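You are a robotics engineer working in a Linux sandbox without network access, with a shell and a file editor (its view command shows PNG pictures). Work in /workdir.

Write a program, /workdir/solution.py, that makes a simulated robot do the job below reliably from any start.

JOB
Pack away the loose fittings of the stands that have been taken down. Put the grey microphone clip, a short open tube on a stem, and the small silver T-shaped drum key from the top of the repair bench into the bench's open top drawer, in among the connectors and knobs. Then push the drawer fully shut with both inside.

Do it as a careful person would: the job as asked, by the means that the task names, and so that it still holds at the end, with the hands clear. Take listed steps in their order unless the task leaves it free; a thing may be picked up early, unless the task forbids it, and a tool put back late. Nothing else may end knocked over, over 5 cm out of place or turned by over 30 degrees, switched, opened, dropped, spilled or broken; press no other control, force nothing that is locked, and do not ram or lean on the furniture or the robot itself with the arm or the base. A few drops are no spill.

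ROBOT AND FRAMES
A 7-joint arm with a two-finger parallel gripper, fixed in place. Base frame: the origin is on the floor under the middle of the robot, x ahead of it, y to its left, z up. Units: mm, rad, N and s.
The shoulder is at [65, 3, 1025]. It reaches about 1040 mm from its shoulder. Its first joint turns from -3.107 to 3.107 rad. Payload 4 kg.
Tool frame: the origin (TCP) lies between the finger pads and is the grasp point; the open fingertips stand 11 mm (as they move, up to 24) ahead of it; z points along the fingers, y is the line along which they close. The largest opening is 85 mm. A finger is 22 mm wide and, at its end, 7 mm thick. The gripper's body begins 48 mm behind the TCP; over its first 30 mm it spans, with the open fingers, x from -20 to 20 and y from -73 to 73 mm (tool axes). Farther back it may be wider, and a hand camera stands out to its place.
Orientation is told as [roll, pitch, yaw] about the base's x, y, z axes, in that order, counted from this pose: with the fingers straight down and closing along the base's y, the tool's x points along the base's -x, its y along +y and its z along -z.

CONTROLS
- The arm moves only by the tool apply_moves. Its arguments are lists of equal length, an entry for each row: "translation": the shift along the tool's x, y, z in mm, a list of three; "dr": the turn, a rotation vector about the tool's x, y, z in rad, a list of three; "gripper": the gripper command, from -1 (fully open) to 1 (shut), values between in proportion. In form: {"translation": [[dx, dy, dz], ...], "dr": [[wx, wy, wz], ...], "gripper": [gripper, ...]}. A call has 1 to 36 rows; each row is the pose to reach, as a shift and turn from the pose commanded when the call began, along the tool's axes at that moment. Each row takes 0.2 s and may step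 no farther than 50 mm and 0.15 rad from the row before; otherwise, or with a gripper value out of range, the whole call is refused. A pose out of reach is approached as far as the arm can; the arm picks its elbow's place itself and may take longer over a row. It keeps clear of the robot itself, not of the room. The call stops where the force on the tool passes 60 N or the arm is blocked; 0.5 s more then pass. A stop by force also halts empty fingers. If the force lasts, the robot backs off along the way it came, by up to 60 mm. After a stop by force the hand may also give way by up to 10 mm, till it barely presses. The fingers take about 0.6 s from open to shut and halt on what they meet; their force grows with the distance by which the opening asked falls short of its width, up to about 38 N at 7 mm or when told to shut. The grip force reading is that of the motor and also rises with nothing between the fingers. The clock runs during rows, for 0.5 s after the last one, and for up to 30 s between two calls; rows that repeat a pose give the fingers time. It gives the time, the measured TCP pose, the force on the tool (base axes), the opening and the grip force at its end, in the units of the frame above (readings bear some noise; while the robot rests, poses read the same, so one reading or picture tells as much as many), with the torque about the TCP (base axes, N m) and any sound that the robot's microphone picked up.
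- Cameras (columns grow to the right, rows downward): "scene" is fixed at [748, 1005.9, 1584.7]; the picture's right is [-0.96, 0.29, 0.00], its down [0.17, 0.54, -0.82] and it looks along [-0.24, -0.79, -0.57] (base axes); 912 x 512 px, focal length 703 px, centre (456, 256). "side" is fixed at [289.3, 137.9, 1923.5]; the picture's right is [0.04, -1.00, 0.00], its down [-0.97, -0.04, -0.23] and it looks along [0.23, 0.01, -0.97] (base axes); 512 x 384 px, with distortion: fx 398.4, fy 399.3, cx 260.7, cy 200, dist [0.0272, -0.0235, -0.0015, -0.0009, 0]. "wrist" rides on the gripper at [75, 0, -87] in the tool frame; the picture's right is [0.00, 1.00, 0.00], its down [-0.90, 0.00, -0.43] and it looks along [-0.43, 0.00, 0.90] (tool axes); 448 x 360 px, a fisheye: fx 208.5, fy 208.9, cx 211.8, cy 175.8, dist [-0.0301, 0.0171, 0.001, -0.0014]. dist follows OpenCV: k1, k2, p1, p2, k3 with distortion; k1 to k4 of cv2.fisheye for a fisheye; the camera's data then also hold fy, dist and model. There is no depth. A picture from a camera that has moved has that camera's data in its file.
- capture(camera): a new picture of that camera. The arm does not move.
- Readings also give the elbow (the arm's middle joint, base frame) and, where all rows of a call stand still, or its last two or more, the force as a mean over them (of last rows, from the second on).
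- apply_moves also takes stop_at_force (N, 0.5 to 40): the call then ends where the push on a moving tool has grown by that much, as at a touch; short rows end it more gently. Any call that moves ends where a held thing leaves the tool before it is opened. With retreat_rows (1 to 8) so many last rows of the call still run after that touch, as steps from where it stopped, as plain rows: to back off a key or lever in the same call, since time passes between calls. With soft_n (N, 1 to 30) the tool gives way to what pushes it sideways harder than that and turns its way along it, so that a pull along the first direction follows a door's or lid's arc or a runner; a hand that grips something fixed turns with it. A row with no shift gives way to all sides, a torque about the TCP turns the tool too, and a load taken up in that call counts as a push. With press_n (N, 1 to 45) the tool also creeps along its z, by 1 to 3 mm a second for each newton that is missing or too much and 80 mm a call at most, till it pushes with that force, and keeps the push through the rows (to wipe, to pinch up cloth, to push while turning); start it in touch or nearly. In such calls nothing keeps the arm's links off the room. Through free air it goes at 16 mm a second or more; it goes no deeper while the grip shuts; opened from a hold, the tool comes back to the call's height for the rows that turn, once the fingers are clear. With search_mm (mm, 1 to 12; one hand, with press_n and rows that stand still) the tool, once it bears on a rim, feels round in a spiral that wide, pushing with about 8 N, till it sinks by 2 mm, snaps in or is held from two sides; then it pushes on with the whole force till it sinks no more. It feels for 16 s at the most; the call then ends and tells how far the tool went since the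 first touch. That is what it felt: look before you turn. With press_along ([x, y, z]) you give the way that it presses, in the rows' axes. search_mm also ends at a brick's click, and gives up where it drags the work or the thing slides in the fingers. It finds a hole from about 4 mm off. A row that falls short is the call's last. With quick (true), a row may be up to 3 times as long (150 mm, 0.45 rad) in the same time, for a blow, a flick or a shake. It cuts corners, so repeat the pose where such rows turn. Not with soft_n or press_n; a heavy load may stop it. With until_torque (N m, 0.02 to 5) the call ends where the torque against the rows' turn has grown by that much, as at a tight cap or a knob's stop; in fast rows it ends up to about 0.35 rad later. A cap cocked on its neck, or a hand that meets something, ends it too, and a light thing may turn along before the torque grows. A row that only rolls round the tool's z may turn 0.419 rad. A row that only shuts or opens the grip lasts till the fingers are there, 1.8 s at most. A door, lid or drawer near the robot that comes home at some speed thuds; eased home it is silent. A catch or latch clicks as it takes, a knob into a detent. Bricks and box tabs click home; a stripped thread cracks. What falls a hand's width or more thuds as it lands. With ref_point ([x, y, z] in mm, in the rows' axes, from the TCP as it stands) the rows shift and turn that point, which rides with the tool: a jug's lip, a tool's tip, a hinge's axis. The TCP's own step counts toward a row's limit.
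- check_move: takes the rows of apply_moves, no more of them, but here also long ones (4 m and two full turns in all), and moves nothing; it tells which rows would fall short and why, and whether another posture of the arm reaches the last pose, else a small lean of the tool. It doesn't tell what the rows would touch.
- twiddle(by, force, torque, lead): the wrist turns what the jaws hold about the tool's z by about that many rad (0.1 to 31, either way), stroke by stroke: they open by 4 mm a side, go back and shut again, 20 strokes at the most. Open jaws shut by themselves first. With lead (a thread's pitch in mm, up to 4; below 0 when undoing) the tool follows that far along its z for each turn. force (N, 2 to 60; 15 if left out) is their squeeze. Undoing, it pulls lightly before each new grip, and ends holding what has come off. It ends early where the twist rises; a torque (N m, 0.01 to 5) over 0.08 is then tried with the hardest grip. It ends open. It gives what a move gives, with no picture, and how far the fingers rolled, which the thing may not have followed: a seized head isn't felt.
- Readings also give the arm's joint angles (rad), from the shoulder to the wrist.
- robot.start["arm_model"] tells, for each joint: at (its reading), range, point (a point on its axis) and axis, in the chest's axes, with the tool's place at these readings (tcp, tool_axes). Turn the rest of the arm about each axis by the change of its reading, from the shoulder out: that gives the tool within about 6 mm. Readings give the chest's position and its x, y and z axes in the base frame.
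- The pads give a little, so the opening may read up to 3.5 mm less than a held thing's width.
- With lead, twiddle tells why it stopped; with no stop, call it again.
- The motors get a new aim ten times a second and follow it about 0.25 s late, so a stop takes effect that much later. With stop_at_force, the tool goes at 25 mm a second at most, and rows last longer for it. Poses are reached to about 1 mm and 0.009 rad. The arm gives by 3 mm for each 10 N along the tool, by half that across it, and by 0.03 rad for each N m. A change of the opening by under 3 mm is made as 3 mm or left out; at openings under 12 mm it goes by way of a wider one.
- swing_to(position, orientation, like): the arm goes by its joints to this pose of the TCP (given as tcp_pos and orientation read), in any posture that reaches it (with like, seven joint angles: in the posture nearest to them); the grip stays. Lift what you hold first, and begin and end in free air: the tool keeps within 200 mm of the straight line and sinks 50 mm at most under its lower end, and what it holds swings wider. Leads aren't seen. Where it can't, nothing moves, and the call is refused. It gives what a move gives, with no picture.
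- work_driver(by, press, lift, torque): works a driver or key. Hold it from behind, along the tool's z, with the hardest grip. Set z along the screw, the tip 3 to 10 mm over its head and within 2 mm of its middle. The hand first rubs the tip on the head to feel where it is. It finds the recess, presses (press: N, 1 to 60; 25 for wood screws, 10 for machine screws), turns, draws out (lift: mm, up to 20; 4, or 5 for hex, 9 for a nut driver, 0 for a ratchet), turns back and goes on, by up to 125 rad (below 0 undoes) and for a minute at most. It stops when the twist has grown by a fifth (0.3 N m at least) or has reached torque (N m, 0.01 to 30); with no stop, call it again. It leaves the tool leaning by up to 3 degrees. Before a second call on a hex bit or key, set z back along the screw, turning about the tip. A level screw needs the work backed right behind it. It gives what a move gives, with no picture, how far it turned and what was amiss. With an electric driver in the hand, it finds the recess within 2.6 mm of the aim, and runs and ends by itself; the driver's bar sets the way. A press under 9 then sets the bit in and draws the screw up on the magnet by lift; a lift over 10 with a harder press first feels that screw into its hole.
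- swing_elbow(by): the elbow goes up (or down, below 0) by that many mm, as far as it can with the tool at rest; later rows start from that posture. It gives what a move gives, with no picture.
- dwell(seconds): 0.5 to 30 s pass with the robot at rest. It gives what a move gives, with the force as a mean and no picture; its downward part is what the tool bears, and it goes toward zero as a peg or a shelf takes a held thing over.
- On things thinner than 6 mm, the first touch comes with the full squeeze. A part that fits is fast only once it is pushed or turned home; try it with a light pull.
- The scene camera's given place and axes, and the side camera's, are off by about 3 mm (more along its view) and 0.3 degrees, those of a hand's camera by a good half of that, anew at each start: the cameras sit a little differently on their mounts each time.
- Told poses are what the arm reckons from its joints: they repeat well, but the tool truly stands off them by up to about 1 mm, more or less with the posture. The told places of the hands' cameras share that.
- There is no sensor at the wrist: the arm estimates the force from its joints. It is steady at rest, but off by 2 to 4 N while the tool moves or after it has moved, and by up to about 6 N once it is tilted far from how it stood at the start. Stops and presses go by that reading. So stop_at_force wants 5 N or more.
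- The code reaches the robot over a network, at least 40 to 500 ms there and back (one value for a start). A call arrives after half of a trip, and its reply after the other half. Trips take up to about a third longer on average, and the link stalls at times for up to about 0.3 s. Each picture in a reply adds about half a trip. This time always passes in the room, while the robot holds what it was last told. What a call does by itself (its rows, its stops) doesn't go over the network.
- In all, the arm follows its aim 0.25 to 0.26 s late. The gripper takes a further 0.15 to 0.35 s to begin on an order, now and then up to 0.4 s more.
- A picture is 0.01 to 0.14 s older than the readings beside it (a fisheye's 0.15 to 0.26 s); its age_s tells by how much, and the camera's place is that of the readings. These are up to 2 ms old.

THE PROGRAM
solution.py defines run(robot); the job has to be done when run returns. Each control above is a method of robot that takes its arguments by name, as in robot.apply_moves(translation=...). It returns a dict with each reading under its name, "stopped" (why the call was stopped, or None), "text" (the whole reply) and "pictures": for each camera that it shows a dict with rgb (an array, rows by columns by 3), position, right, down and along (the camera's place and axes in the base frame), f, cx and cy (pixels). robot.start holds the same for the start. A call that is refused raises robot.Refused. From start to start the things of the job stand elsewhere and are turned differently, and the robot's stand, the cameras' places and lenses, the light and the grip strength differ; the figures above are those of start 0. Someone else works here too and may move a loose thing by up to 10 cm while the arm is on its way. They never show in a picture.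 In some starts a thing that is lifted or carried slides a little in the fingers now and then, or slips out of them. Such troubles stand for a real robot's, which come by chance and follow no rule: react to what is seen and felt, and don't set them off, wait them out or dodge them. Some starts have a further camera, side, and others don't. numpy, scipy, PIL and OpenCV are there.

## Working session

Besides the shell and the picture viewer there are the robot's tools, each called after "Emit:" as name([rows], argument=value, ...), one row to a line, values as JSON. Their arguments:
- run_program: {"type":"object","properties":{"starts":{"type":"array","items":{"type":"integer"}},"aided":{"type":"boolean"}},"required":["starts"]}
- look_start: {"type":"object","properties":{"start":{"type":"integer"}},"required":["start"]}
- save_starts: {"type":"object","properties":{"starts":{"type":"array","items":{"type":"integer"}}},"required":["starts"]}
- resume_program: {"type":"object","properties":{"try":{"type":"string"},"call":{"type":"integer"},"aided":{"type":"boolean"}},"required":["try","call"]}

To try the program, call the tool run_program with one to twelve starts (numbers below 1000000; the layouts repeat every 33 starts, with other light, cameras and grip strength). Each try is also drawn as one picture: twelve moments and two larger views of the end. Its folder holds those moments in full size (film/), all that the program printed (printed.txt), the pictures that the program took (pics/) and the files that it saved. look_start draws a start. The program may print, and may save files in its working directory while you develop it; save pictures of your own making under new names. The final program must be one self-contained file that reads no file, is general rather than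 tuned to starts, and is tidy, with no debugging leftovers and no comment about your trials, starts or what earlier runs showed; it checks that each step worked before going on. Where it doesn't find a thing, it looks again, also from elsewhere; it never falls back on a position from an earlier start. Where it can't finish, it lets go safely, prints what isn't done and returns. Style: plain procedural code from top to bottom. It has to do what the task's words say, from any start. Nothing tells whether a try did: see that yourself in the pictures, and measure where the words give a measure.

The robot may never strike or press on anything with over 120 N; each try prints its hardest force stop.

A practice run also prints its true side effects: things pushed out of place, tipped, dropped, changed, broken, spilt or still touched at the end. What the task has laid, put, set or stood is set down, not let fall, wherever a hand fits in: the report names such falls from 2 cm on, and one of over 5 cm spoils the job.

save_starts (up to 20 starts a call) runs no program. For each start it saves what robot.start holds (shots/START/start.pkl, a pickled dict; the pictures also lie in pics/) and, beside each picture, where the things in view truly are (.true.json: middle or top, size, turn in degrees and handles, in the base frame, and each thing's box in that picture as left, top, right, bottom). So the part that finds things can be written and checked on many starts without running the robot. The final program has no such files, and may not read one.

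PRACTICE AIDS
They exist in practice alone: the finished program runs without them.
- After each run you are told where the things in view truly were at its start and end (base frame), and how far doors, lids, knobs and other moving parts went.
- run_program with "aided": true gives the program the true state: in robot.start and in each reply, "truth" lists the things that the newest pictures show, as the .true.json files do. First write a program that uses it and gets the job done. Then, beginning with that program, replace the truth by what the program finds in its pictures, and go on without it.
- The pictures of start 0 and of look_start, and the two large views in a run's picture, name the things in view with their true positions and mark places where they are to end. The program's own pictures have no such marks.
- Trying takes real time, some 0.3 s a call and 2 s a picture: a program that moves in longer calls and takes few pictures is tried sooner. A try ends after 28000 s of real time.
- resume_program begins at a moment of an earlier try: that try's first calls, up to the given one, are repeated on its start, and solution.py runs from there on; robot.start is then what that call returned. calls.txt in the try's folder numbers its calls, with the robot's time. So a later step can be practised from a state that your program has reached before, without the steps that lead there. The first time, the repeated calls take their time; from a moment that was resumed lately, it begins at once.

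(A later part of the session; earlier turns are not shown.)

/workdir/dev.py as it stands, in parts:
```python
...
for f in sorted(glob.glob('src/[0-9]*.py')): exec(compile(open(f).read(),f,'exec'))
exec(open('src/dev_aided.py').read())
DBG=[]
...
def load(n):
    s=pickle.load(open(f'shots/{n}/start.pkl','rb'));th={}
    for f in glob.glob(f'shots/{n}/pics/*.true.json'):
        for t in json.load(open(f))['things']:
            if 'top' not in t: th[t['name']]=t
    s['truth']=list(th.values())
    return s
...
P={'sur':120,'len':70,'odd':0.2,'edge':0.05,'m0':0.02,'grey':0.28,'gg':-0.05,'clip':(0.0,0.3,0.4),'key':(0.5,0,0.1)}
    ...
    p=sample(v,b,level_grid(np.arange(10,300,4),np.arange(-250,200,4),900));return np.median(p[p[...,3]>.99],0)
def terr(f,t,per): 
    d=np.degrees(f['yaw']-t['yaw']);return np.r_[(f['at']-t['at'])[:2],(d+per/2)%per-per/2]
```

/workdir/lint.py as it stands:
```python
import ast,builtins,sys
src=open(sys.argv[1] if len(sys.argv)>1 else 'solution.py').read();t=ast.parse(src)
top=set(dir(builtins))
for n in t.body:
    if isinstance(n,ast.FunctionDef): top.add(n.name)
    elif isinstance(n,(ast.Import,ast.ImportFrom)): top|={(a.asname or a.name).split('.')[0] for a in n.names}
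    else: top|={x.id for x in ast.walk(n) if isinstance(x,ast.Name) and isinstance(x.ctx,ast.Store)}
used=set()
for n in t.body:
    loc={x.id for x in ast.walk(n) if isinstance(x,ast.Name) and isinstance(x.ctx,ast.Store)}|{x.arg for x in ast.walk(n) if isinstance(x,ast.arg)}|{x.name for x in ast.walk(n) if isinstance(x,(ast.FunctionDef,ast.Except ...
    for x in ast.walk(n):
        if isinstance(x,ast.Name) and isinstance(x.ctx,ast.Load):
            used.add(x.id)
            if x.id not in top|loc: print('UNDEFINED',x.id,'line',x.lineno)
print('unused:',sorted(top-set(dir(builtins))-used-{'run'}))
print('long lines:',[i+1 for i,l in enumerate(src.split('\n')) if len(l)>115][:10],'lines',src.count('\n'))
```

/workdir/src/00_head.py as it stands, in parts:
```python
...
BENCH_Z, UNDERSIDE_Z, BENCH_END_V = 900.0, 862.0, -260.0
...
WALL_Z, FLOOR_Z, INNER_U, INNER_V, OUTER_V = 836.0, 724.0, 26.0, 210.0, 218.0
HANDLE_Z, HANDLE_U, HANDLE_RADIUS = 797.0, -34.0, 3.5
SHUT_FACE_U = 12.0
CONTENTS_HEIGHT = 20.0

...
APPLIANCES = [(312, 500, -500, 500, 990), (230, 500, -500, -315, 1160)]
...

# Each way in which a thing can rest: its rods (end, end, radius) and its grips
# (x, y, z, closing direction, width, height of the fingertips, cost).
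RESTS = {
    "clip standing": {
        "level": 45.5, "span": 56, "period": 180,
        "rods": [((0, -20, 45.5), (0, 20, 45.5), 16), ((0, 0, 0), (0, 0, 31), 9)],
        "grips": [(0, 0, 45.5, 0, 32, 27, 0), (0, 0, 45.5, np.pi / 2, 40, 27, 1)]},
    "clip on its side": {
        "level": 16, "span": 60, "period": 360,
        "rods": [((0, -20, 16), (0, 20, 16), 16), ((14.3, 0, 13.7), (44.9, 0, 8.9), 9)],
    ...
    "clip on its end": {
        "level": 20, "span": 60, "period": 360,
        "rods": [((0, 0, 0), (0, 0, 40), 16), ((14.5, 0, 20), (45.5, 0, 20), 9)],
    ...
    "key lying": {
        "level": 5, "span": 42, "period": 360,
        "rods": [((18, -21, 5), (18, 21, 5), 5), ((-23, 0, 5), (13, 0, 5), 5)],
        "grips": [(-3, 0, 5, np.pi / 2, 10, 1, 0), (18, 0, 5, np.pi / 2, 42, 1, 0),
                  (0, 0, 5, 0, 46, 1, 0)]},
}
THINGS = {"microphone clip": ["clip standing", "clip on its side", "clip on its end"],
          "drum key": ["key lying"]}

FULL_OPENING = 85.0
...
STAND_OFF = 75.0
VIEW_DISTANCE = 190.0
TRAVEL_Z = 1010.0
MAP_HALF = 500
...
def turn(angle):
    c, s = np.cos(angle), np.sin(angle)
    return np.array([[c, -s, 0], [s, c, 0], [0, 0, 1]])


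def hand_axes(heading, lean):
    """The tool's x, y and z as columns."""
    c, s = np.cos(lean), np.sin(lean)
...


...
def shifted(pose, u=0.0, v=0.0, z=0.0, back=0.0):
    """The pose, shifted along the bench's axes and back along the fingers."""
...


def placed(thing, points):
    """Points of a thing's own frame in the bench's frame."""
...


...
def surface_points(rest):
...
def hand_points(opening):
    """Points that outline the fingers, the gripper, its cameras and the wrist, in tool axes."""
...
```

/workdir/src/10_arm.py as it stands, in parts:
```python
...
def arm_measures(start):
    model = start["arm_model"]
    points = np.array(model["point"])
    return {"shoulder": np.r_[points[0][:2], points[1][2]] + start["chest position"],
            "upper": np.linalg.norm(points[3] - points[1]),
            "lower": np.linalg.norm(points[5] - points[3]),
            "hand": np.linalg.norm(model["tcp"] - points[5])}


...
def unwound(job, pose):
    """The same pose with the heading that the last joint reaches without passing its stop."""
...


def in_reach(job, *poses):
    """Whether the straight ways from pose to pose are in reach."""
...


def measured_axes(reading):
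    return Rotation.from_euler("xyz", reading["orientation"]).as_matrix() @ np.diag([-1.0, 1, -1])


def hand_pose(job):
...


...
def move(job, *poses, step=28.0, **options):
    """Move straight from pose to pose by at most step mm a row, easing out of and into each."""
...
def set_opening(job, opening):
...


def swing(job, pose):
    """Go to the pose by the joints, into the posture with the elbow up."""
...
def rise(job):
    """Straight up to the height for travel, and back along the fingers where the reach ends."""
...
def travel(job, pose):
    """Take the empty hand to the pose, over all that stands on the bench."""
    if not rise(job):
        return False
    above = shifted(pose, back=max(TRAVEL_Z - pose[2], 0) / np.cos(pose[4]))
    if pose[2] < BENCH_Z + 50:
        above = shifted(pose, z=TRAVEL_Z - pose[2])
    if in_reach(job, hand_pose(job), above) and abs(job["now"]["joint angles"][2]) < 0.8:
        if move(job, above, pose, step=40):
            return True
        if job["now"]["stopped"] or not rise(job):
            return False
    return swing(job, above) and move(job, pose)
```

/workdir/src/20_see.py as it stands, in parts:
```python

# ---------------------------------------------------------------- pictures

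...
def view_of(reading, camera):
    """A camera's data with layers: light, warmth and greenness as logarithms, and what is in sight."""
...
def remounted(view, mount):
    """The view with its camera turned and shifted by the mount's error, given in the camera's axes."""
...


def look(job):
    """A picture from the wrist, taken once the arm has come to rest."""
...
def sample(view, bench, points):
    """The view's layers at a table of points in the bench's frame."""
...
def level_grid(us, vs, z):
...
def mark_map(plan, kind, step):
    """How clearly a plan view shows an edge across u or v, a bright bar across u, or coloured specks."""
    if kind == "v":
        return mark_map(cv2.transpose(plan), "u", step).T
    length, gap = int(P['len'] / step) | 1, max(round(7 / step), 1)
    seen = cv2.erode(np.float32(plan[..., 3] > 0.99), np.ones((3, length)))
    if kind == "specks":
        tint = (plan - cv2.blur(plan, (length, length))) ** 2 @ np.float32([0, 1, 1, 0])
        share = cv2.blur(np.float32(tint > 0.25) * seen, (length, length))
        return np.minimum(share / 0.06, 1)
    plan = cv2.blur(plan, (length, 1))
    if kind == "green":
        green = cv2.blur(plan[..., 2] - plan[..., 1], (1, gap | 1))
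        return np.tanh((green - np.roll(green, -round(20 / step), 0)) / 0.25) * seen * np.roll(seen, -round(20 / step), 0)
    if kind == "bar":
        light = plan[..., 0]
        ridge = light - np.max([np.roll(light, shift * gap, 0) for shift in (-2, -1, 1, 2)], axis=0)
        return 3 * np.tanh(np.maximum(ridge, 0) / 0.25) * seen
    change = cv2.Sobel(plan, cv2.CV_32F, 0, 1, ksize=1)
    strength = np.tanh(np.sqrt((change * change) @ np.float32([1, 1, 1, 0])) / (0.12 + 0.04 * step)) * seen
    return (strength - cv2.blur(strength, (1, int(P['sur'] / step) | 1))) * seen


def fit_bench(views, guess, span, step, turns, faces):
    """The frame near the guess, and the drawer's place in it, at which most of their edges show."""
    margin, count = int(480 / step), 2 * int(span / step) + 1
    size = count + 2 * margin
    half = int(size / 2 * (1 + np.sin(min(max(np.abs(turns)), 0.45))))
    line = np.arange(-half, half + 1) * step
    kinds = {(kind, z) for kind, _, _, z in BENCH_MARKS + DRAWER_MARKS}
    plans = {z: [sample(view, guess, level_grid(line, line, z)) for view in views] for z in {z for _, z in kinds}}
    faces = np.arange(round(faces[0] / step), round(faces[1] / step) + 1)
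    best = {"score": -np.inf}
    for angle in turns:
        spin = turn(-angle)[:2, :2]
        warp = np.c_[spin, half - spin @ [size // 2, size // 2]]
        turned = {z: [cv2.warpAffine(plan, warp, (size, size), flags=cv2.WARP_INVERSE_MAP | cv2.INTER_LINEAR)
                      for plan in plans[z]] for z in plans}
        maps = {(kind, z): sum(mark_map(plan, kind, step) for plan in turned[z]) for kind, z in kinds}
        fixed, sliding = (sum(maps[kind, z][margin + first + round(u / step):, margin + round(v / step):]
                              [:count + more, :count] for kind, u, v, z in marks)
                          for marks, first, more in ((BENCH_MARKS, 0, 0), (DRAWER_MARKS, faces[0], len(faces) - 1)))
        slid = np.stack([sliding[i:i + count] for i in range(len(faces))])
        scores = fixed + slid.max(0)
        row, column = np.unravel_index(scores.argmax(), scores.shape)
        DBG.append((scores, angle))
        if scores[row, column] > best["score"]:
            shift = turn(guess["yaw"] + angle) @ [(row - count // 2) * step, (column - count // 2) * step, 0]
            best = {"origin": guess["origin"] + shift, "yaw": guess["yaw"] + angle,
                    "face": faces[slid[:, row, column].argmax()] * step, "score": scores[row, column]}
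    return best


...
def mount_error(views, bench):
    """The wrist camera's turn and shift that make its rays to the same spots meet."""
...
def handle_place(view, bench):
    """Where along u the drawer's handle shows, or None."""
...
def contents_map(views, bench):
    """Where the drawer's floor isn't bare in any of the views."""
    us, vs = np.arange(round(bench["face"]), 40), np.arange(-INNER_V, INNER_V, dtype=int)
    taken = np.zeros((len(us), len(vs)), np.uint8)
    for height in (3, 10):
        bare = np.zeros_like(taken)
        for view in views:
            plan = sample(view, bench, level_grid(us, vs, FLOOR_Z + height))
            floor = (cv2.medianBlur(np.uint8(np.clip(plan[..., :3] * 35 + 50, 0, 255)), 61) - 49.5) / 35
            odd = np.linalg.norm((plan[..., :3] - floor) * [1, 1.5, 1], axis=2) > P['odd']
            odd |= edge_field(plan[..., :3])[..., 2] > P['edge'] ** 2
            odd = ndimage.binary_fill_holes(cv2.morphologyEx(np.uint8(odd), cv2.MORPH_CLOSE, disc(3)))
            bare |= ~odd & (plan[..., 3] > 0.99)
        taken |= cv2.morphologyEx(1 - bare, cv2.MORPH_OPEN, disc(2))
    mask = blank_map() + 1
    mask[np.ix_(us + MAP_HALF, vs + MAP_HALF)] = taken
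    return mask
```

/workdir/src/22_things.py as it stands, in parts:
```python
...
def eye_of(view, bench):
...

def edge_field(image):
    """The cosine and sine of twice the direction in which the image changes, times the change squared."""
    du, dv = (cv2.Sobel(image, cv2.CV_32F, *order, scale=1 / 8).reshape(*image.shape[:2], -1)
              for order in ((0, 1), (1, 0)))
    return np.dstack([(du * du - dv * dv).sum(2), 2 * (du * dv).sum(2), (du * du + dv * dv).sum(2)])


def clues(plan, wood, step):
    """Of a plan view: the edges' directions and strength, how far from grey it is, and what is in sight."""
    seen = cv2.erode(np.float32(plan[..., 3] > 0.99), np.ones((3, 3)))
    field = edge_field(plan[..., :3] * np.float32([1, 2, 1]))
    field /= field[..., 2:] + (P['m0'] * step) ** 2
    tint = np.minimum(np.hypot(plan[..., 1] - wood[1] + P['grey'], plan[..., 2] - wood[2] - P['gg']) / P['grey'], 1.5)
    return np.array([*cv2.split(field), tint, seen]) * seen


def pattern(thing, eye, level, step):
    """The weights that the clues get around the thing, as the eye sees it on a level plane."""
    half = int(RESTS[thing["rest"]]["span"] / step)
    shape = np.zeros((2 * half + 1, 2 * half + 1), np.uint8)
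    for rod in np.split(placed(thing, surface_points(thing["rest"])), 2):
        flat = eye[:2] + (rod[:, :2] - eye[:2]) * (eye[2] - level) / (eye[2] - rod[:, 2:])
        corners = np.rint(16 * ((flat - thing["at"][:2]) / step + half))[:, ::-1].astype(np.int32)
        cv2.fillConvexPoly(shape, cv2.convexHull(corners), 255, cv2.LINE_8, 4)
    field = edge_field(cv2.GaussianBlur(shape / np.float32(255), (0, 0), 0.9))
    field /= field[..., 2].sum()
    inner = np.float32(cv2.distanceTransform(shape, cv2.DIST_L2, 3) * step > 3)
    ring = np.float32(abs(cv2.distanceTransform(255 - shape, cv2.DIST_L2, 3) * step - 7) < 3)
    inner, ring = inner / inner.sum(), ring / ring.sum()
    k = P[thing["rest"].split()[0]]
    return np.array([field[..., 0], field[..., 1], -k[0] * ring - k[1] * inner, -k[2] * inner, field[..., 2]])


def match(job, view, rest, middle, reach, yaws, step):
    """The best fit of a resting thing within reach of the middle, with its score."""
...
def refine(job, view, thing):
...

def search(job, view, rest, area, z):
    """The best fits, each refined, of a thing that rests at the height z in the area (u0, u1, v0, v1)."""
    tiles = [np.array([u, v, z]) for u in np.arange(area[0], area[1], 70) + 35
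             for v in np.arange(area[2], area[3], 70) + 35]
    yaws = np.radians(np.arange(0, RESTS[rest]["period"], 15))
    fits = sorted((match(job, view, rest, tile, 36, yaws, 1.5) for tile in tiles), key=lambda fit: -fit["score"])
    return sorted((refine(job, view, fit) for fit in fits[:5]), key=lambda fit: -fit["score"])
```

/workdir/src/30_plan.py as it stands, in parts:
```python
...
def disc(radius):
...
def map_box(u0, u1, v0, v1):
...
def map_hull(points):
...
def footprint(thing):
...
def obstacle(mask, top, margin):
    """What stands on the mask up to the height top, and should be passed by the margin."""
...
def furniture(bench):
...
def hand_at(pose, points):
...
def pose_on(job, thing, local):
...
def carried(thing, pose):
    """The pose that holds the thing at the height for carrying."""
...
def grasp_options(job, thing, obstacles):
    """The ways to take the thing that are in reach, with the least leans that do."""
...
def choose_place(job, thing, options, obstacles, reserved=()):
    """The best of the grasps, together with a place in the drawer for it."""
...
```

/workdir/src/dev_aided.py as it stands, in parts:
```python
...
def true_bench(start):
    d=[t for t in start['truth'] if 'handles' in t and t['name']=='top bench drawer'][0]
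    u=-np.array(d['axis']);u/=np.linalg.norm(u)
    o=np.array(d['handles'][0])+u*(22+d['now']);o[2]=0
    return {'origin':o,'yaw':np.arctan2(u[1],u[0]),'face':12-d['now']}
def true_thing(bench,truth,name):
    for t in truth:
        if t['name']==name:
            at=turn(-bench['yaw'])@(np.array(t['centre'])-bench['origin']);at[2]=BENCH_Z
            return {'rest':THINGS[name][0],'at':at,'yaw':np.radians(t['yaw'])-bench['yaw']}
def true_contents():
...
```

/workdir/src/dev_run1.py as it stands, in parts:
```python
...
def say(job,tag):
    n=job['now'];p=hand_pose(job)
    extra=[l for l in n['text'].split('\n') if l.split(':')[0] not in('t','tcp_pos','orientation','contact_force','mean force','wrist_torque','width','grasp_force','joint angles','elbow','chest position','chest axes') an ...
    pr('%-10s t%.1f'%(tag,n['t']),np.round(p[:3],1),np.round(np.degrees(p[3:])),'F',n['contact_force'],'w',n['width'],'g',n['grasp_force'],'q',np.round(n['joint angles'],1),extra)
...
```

```bash
cd /workdir && python3 - <<'E'
import re
s=open('src/20_see.py').read()
s=s.replace("int(P['sur'] / step)","int(120 / step)").replace("int(P['len'] / step)","int(70 / step)").replace("P['odd']","0.2").replace("P['edge']","0.05")
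s=s.replace("        DBG.append((scores, angle))\n","")
s=s.replace('''        green = cv2.blur(plan[..., 2] - plan[..., 1], (1, gap | 1))
        return np.tanh((green - np.roll(green, -round(20 / step), 0)) / 0.25) * seen * np.roll(seen, -round(20 / step), 0)''','''        green, inward = cv2.blur(plan[..., 2] - plan[..., 1], (1, gap | 1)), -round(20 / step)
        return np.tanh((green - np.roll(green, inward, 0)) / 0.25) * seen * np.roll(seen, inward, 0)''')
s=s.replace('''"""How clearly a plan view shows an edge across u or v, a bright bar across u, or coloured specks."""''','''"""How clearly a plan view shows an edge across u or v, a green or bright bar, or coloured specks."""''')
open('src/20_see.py','w').write(s)
s=open('src/22_things.py').read()
s=s.replace("(P['m0'] * step)","(0.02 * step)")
s=s.replace("""    tint = np.minimum(np.hypot(plan[..., 1] - wood[1] + P['grey'], plan[..., 2] - wood[2] - P['gg']) / P['grey'], 1.5)
""","""    tint = np.minimum(np.linalg.norm(plan[..., 1:3] - wood - GREY, axis=2) / np.linalg.norm(GREY), 1.5)
""")
s=s.replace('''    for rod in np.split(placed(thing, surface_points(thing["rest"])), 2):
        flat = eye[:2] + (rod[:, :2] - eye[:2]) * (eye[2] - level) / (eye[2] - rod[:, 2:])
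''','''    for flat in rods_as_seen(thing, eye, level):
''')
s=s.replace('''def edge_field(''','''def rods_as_seen(thing, eye, level):
    """Where on a level plane the eye sees the points of each of the thing's two rods."""
    points = placed(thing, surface_points(thing["rest"]))
    return np.split(eye[:2] + (points[:, :2] - eye[:2]) * (eye[2] - level) / (eye[2] - points[:, 2:]), 2)


def edge_field(''')
s=s.replace('''    k = P[thing["rest"].split()[0]]
    return np.array([field[..., 0], field[..., 1], -k[0] * ring - k[1] * inner, -k[2] * inner, field[..., 2]])''','''    bare, smooth, grey = RESTS[thing["rest"]]["look"]
    return np.array([field[..., 0], field[..., 1], -bare * ring - smooth * inner, -grey * inner, field[..., 2]])''')
a=s.index("def search(")
s=s[:a]+'''def search(job, view, name, area, z):
    """The best fit of the named thing, resting at the height z in the area (u0, u1, v0, v1), or None."""
    tiles = [np.array([u, v, z]) for u in np.arange(area[0], area[1], 70) + 35
             for v in np.arange(area[2], area[3], 70) + 35]
    fits = []
    for rest in THINGS[name]["rests"]:
        yaws = np.radians(np.arange(0, RESTS[rest]["period"], 15))
        rough = sorted((match(job, view, rest, tile, 36, yaws, 1.5) for tile in tiles), key=lambda fit: -fit["score"])
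        fits += [refine(job, view, fit) for fit in rough[:4] if fit["score"] > THINGS[name]["enough"] / 2]
    fits = [fit for fit in fits if fit["score"] > THINGS[name]["enough"]]
    return max(fits, key=lambda fit: fit["score"], default=None)


def around(thing, reach):
    u, v, _ = thing["at"]
    return u - reach, u + reach, v - reach, v + reach


def bench_colour(view, bench):
    plan = sample(view, bench, level_grid(np.arange(10, 300, 4), np.arange(-250, 200, 4), BENCH_Z))
    return np.median(plan[plan[..., 3] > 0.99][:, 1:3], axis=0)


def clutter(job, view, thing):
    """What else stands on the bench, as obstacles: all that isn't wood, and higher where it is broad."""
    line = np.arange(-MAP_HALF, MAP_HALF)
    plan = sample(view, job["bench"], level_grid(line, line, BENCH_Z + 3))
    mask = np.uint8(np.linalg.norm(plan[..., 1:3] - job["wood"], axis=2) > 0.15) & (plan[..., 3] > 0.99)
    own = np.max([map_hull(flat) for flat in rods_as_seen(thing, eye_of(view, job["bench"]), BENCH_Z + 3)], axis=0)
    mask &= map_box(5, MAP_HALF, BENCH_END_V + 5, MAP_HALF) & ~cv2.dilate(own, disc(5))
    return ([obstacle(cv2.morphologyEx(mask, cv2.MORPH_OPEN, disc(1)), BENCH_Z + 8, 2),
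             obstacle(cv2.morphologyEx(mask, cv2.MORPH_OPEN, disc(14)), BENCH_Z + 30, 2)]
            + [obstacle(map_box(*box), top, 5) for *box, top in APPLIANCES])
'''
open('src/22_things.py','w').write(s)
s=open('src/00_head.py').read()
s=s.replace('"level": 45.5, "span": 56, "period": 180,','"level": 45.5, "span": 56, "period": 180, "look": MATT,').replace('"level": 16, "span": 60, "period": 360,','"level": 16, "span": 60, "period": 360, "look": MATT,').replace('"level": 20, "span": 60, "period": 360,','"level": 20, "span": 60, "period": 360, "look": MATT,').replace('"level": 5, "span": 42, "period": 360,','"level": 5, "span": 42, "period": 360, "look": SHINY,')
s=s.replace('''# Each way in which a thing can rest: its rods (end, end, radius) and its grips
# (x, y, z, closing direction, width, height of the fingertips, cost).''','''# How much it counts that a thing has bare surroundings, is smooth inside, and is grey.
MATT, SHINY = (0.0, 0.3, 0.4), (0.5, 0.0, 0.1)
# The warmth and greenness of grey, less those of the bench's wood.
GREY = np.float32([-0.28, -0.05])

# Each way in which a thing can rest: the level and half size of its pattern, the turn in degrees
# after which it looks the same, its rods (end, end, radius) and its grips (x, y, z, closing
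# direction, width, height of the fingertips, cost).''')
s=s.replace('''THINGS = {"microphone clip": ["clip standing", "clip on its side", "clip on its end"],
          "drum key": ["key lying"]}''','''THINGS = {"microphone clip": {"rests": ["clip standing", "clip on its side", "clip on its end"], "enough": 0.4},
          "drum key": {"rests": ["key lying"], "enough": 0.24}}''')
s=s.replace("10, 1, 0), (18, 0, 5, np.pi / 2, 42, 1, 0),","10, 0.5, 0), (18, 0, 5, np.pi / 2, 42, 0.5, 0),").replace("(0, 0, 5, 0, 46, 1, 0)","(0, 0, 5, 0, 46, 0.5, 0)")
open('src/00_head.py','w').write(s)
s=open('src/dev_aided.py').read()
s=s.replace("THINGS[name][0]","THINGS[name]['rests'][0]")
open('src/dev_aided.py','w').write(s)
s=open('dev.py').read()
s=s[:s.index("P={")]+s[s.index("def terr"):]
open('dev.py','w').write(s)
E
cat > src/40_task.py <<'E'


# ---------------------------------------------------------------- getting to know the place

def aimed_at(job, point, heading, leans, distance=VIEW_DISTANCE):
    """The first pose in reach, of those with these leans in degrees, that points the hand at the point."""
    poses = [unwound(job, shifted(np.r_[point, np.radians([heading, lean])], back=distance)) for lean in leans]
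    return next((pose for pose in poses if in_reach(job, pose)), poses[0])


def overview_pose(job):
    return aimed_at(job, [100, -70, BENCH_Z], 0, (28, 34, 40), 215)


def find_bench(job):
    """Find the bench and its open drawer, and bring the hand over them. Gives the view from there."""
    start, robot = job["robot"].start, job["robot"]
    views = [view_of(start, camera) for camera in start["pictures"]]
    ahead = {"origin": np.array([450.0, 0, 0]), "yaw": 0.0}
    half_turn, faces = np.radians(np.arange(-90, 91, 3)), (-390, -110)
    for azimuth in (0.6, 0.0, 1.2, -0.6, -1.2, None):
        job["bench"] = fit_bench(views, ahead, 800, 8, half_turn, faces)
        if job["bench"]["score"] > 30:
            break
        if azimuth is None:
            return None
        job["bench"] = {"origin": job["arm"]["shoulder"] * [1, 1, 0], "yaw": azimuth}
        swing(job, np.array([380, 0, 1220, 0, 0.5]))
        views += [look(job), view_of(robot.capture(camera="scene"), "scene")]
    for _ in range(3):
        guess = job["bench"]
        if not swing(job, overview_pose(job)):
            return None
        views.append(look(job))
        job["bench"] = fit_bench(views, guess, 200, 6, half_turn, faces)
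        if np.linalg.norm(job["bench"]["origin"] - guess["origin"]) < 40 and abs(job["bench"]["yaw"] - guess["yaw"]) < 0.1:
            job["wood"] = bench_colour(views[-1], job["bench"])
            return views[-1]
    return None


def drawer_views(job):
    """Look into the drawer from three sides."""
    middle, views = [job["bench"]["face"] / 2 - 3, -10, FLOOR_Z + 10], []
    for heading, leans in ((90, (5, 15, 25, 35)), (0, (30, 20, 40)), (-90, (0, -10, -20, -30))):
        pose = aimed_at(job, middle, heading, leans)
        if move(job, pose) if views else travel(job, pose):
            views.append(look(job))
    return views


def study_drawer(job, overview):
    """Measure the wrist camera's mount, the bench's exact place and what lies in the drawer."""
    views = drawer_views(job)
    if len(views) < 2:
        return False
    job["mount"] = mount_error([overview] + views, job["bench"])
    views = [remounted(view, job["mount"]) for view in [overview] + views]
    face = job["bench"]["face"]
    job["bench"] = fit_bench(views, job["bench"], 16, 2, np.radians(np.arange(-3, 3.1, 0.5)), (face - 12, face + 12))
    job["contents"] = obstacle(contents_map(views[1:], job["bench"]), FLOOR_Z + CONTENTS_HEIGHT, 0)
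    job["overview"] = views[0]
    return True


# ---------------------------------------------------------------- packing a thing away

def find_on_bench(job, name):
    """The thing and the view that shows it: from over the whole bench, else from nearer and other sides."""
    looks = [overview_pose(job)] + [aimed_at(job, [u, v, BENCH_Z], heading, (20, 28, 36, 43), 150)
                                    for u, v, heading in ((110, -160, 0), (130, -20, 45), (150, 110, 0))]
    for pose in looks:
        if travel(job, pose):
            view = look(job)
            thing = search(job, view, name, BENCH_AREA, BENCH_Z)
            if thing:
                return thing, view
    return None, None


def find_in_drawer(job, name, near):
    """The thing as it rests in the drawer near the given place, or None."""
    for heading, leans in ((0, (20, 30, 10)), (70, (10, 20, 30)), (-50, (10, 0, -10))):
        if travel(job, aimed_at(job, near["at"], heading, leans, VIEW_DISTANCE + 10)):
            thing = search(job, look(job), name, around(near, 35), FLOOR_Z)
            if thing:
                return thing
    return None


def drawer_obstacles(job):
    packed = [obstacle(footprint(thing), placed(thing, surface_points(thing["rest"]))[:, 2].max(), 4)
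              for thing in job["packed"].values()]
    return furniture(job["bench"]) + [job["contents"]] + packed


def room_to_keep(job, name):
    """The room that the things still to come will need in the drawer, as obstacles."""
    kept = []
    for other in THINGS:
        if other != name and other not in job["packed"]:
            thing = search(job, job["overview"], other, BENCH_AREA, BENCH_Z)
            plan = thing and choose_place(job, thing, grasp_options(job, thing, clutter(job, job["overview"], thing)),
                                          drawer_obstacles(job))
            if plan:
                hand = hand_at(pose_on(job, plan["goal"], plan["local"]), hand_points(plan["width"] + 6))
                kept.append(obstacle(map_hull(hand[hand[:, 2] < FLOOR_Z + 75]) | footprint(plan["goal"]), 2000, 15))
    return kept


def take_aim(job, name, thing, view, kept):
    """Bring the open hand over the thing, until a close look finds it where the plan has it."""
    for _ in range(4):
        options = grasp_options(job, thing, clutter(job, view, thing))
        plan = (choose_place(job, thing, options, drawer_obstacles(job), kept)
                or choose_place(job, thing, options, drawer_obstacles(job)))
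        if not plan or not travel(job, shifted(pose_on(job, thing, plan["local"]), back=STAND_OFF)):
            return None
        view = look(job)
        seen = search(job, view, name, around(thing, 35), BENCH_Z) or search(job, view, name, around(thing, 105), BENCH_Z)
        if not seen:
            return None
        period = np.radians(RESTS[seen["rest"]]["period"])
        turned = (seen["yaw"] - thing["yaw"] + period / 2) % period - period / 2
        if seen["rest"] == thing["rest"] and np.linalg.norm(seen["at"] - thing["at"]) < 8 and abs(turned) < 0.2:
            return dict(plan, thing=dict(seen, yaw=thing["yaw"] + turned))
        thing = seen
    return None


def holding(job, plan):
    return abs(job["now"]["width"] - plan["width"]) < 4.5


def pick_up(job, plan):
    grasp = pose_on(job, plan["thing"], plan["local"])
    job["opening"] = plan["opening"]
    arrived = move(job, shifted(grasp, back=30), step=15) and move(job, shifted(grasp, back=4), step=6, stop_at_force=9)
    if arrived:
        move(job, grasp, step=2, stop_at_force=9)
        set_opening(job, 0)
    return arrived and holding(job, plan) and move(job, carried(plan["thing"], grasp), step=15) and holding(job, plan)


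def lower(job, pose):
    """Lower what the hand holds till it touches. Gives the height over the pose at which it did."""
    if move(job, shifted(pose, z=8), step=5, stop_at_force=7):
        move(job, shifted(pose, z=-3), step=1.2, stop_at_force=6)
    return hand_pose(job)[2] - pose[2]


def let_go(job):
    """Open the fingers a little, take the hand straight up, and open it fully."""
    set_opening(job, max(job["opening"], job["now"]["width"] + 7))
    move(job, shifted(hand_pose(job), z=40), step=10)
    rise(job)
    job["opening"] = FULL_OPENING


def put_in_drawer(job, plan):
    pose = pose_on(job, plan["goal"], plan["local"])
    if not move(job, carried(plan["goal"], pose), shifted(pose, z=35)) or not holding(job, plan):
        return False
    look(job)
    lower(job, pose)
    return holding(job, plan)


def pack(job, name):
    kept = room_to_keep(job, name)
    for _ in range(5):
        thing, view = find_on_bench(job, name)
        if not thing:
            return False
        plan = take_aim(job, name, thing, view, kept)
        if not plan:
            continue
        done = pick_up(job, plan) and look(job) and put_in_drawer(job, plan)
        let_go(job)
        thing = done and find_in_drawer(job, name, plan["goal"])
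        if thing:
            job["packed"][name] = thing
            return True
    return False


# ---------------------------------------------------------------- shutting the drawer

def pushing_pose(face, lean):
    """The pose in which the side of the shut fingers lies on the handle of a drawer at this place."""
    contact = hand_axes(0, lean) @ [11 + HANDLE_RADIUS, 0, 8]
    return np.r_[np.array([face + HANDLE_U, 0, HANDLE_Z]) - contact, 0, lean]


def shut_drawer(job):
    face = job["bench"]["face"]
    for lean in np.radians([35, 30, 25]):
        ready, home = shifted(pushing_pose(face, lean), u=-30), pushing_pose(SHUT_FACE_U, lean)
        if in_reach(job, shifted(ready, z=TRAVEL_Z - ready[2]), ready, shifted(home, u=8)):
            break
    job["opening"] = 0
    if not travel(job, shifted(ready, z=80)):
        return False
    look(job)
    if not move(job, ready, step=12, stop_at_force=12):
        return False
    for _ in range(3):
        if move(job, shifted(home, u=-15), step=5, stop_at_force=30):
            move(job, shifted(home, u=8), step=2, stop_at_force=20)
        move(job, shifted(hand_pose(job), u=-35))
        handle = handle_place(look(job), job["bench"])
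        if handle is not None and handle > SHUT_FACE_U + HANDLE_U - 4:
            return True
    return False


# ---------------------------------------------------------------- the job

def work(job):
    """Do the steps in their order. Gives what is left undone, or None."""
    overview = find_bench(job)
    if not overview or not study_drawer(job, overview):
        return "the open drawer wasn't found, so nothing was packed away"
    for name in THINGS:
        if not pack(job, name):
            return f"the {name} isn't known to be in the drawer, and the drawer is still open"
    if not shut_drawer(job):
        return "both things are in the drawer, but it isn't known to be fully shut"
    return None


def run(robot):
    job = {"robot": robot, "now": robot.start, "arm": arm_measures(robot.start), "opening": FULL_OPENING,
           "mount": np.zeros(6), "packed": {}}
    undone = work(job)
    rise(job)
    print(f"Not done: {undone}." if undone else "Done: the clip and the key are in the drawer, and it is shut.")
E
sed -i 's/^CONTENTS_HEIGHT = 20.0/CONTENTS_HEIGHT = 20.0\nBENCH_AREA = (-10, 330, -270, 220)/' src/00_head.py
cat > src/dev_wrap.py <<'E'


# ---- development wrapper: logs everything, uses the truth only to report errors
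import pickle, time
_LOG=[];_OUT=open('out.txt','w');_S={'truth':{}, 'depth':0}
def _pr(*a): print(*a,file=_OUT,flush=True)
def _fmt(x):
    if isinstance(x,dict):
        if 'layers' in x: return 'view'
        return '{'+', '.join('%s %s'%(k,_fmt(v)) for k,v in x.items() if k not in('local',))+'}'
    if isinstance(x,(tuple,list)): return '['+', '.join(_fmt(v) for v in x)+']'
    if isinstance(x,np.ndarray): return np.array2string(x,precision=3 if x.shape==(6,) else 1,suppress_small=True).replace('  ',' ') if x.size<9 else 'arr'
    if isinstance(x,(float,np.floating)): return '%.2f'%x
    return str(x)
_SKIP=('t','tcp_pos','orientation','contact_force','mean force','wrist_torque','width','grasp_force','joint angles','elbow','chest position','chest axes','joints allow')
class _Robot:
    def __init__(s,r): s.r=r;s.start=r.start;s.Refused=r.Refused;s.n=0
    def __getattr__(s,k):
        def f(**kw):
            r=getattr(s.r,k)(**kw);s.n+=1;job=_S['job']
            if k=='capture':
                for t in r.get('truth') or []: _S['truth'][t['name']]=t
                _LOG.append({'tag':'/'.join(_S['stack']),'cam':kw['camera'],'pic':r['pictures'][kw['camera']],'truth':r.get('truth'),'now':{a:b for a,b in job['now'].items() if a not in('pictures','truth','arm_model')},'bench':dict(job['bench']),'mount':job['mount'],'wood':job.get('wood'),'call':s.n})
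                _pr('    pic',len(_LOG)-1,[(t['name'][-4:],_fmt(turn(-job['bench']['yaw'])@(np.array(t['centre'])-job['bench']['origin'])),round(t['yaw']-np.degrees(job['bench']['yaw'])),t.get('tilt')) for t in r.get('truth') or [] if t['name'] in THINGS])
            elif k!='dwell' and 'tcp_pos' in r:
                p=hand_pose(dict(job,now=r));ex=[l for l in r['text'].split('\n') if not l.startswith(_SKIP[1:]) and not l.startswith('t:')]
                _pr('    #%d t%.0f'%(s.n,r['t']),_fmt(p[:3]),np.round(np.degrees(p[3:])).astype(int),'F',r['contact_force'],'w',r['width'],r['stopped'] or '',*ex)
            return r
        return f
_S['stack']=[]
def _trace(name):
    f=globals()[name]
    def g(*a,**k):
        if a and isinstance(a[0],dict) and 'robot' in a[0]: _S['job']=a[0]
        _S['stack'].append(name);t0=time.process_time()
        r=f(*a,**k)
        _S['stack'].pop();_pr(' '*len(_S['stack'])+name,*[x for x in a if isinstance(x,str)],'->',_fmt(r)[:330],'(%.1fs)'%(time.process_time()-t0))
        return r
    globals()[name]=g
for _n in _TRACED: _trace(_n)
_run=run
def run(robot):
    pickle.dump(dict(robot.start),open('start.pkl','wb'))
    try: _run(_Robot(robot))
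    finally:
        pickle.dump(_LOG,open('log.pkl','wb'))
        d=[t for t in robot.start.get('truth') or [] if 'handles' in t and t['name']=='top bench drawer']
        if d:
            u=-np.array(d[0]['axis']);u/=np.linalg.norm(u);o=(np.array(d[0]['handles'][0])+u*(22+d[0]['now']))*[1,1,0];b=_S['job']['bench']
            _pr('bench error',_fmt(turn(-b['yaw'])@(b['origin']-o)),'%.1f'%np.degrees(b['yaw']-np.arctan2(u[1],u[0])),b['face'])
E
cat > build.sh <<'E'
#!/bin/bash
cd /workdir
cat src/00_head.py src/10_arm.py src/20_see.py src/22_things.py src/30_plan.py src/40_task.py > solution.py
python3 lint.py
if [ "$1" = dev ]; then
  python3 - >> solution.py <<'P'
import re
names=re.findall(r'^def (\w+)\(',open('src/40_task.py').read(),re.M)
print('\n_TRACED =',[n for n in names if n not in('run','aimed_at','overview_pose','holding','pushing_pose','drawer_obstacles')]+['search','fit_bench','mount_error','choose_place','handle_place'])
P
  cat src/dev_wrap.py >> solution.py
fi
E
chmod +x build.sh; ./build.sh dev
```

```text
unused: []
long lines: [390, 420, 544, 752, 776, 819, 823, 836, 854, 858] lines 953
```

Emit:
run_program(starts=[7271], aided=true)

```text
start 7271: the program ran to its end; ended at 172 s after 75 calls; force stops 0; side effects: none; picture: runs/010_start7271/film.png
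truly, at the start (base frame, mm): microphone clip middle [652.0, 110.0, 931.0], turned 18.0 degrees; top bench drawer top [650.0, 230.0, 724.0], turned -90.0 degrees; drum key middle [644.0, 278.0, 905.0], turned 23.0 degrees; top bench drawer middle [583.0, 230.0, 758.0], slid to 250.0 (shut 0.0, open 400.0); ceramic fuse middle [735.0, 184.0, 903.0], turned -79.0 degrees; ceramic fuse middle [746.0, 152.0, 903.0], turned -89.0 degrees; ceramic fuse middle [736.0, 239.0, 903.0], turned 90.0 degrees; ceramic fuse middle [745.0, 205.0, 903.0], turned 76.0 degrees; spare knob middle [450.0, 170.0, 732.0], turned 102.0 degrees; spare knob middle [450.0, 135.0, 732.0], turned 35.0 degrees; spare knob middle [450.0, 100.0, 732.0], turned -113.0 degrees; spare knob middle [495.0, 170.0, 732.0], turned -159.0 degrees; cable connector middle [466.0, 228.0, 733.0], turned 6.0 degrees; spare knob middle [495.0, 135.0, 732.0], turned 179.0 degrees
truly, at the end (base frame, mm): microphone clip middle [768.0, 118.0, 755.0], turned 0.0 degrees; drum key middle [750.0, 196.0, 729.0], turned 2.0 degrees; top bench drawer middle [833.0, 230.0, 758.0], slid to -0.0 (shut 0.0, open 400.0); ceramic fuse middle [736.0, 239.0, 903.0], turned 90.0 degrees; ceramic fuse middle [735.0, 184.0, 903.0], turned -79.0 degrees; ceramic fuse middle [745.0, 205.0, 903.0], turned 76.0 degrees; ceramic fuse middle [746.0, 152.0, 903.0], turned -89.0 degrees; fuse checker power button middle [758.0, 350.0, 927.0], slid to -0.0 (shut 0.0, open 2.0); fuse checker middle [790.0, 330.0, 914.0], turned -90.0 degrees; pliers middle [682.0, 450.0, 908.0], turned -100.0 degrees; cable connector middle [716.0, 228.0, 733.0], turned 6.0 degrees; spare knob middle [700.0, 170.0, 733.0], turned 102.0 degrees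; cable connector middle [716.0, 268.0, 733.0], turned 6.0 degrees; bench rag middle [819.0, 69.0, 902.0], its own corners [[773.0, 17.0, 901.0], [777.0, 15.0, 902.0], [778.0, 18.0, 903.0], [774.0, 19.0, 905.0]], 27% lying open; spare knob middle [700.0, 135.0, 733.0], turned 35.0 degrees; cable connector middle [716.0, 308.0, 733.0], turned 7.0 degrees
truly, parts that move: top bench drawer slides from 0 (shut) to 400 (open) mm: 250 at the start, -0 to 250 on the way, -0 at the end; fuse checker power button slides from 0 (shut) to 2 (open) mm: -0 at the start, -0 to -0 on the way, -0 at the end
Done: the clip and the key are in the drawer, and it is shut.
```

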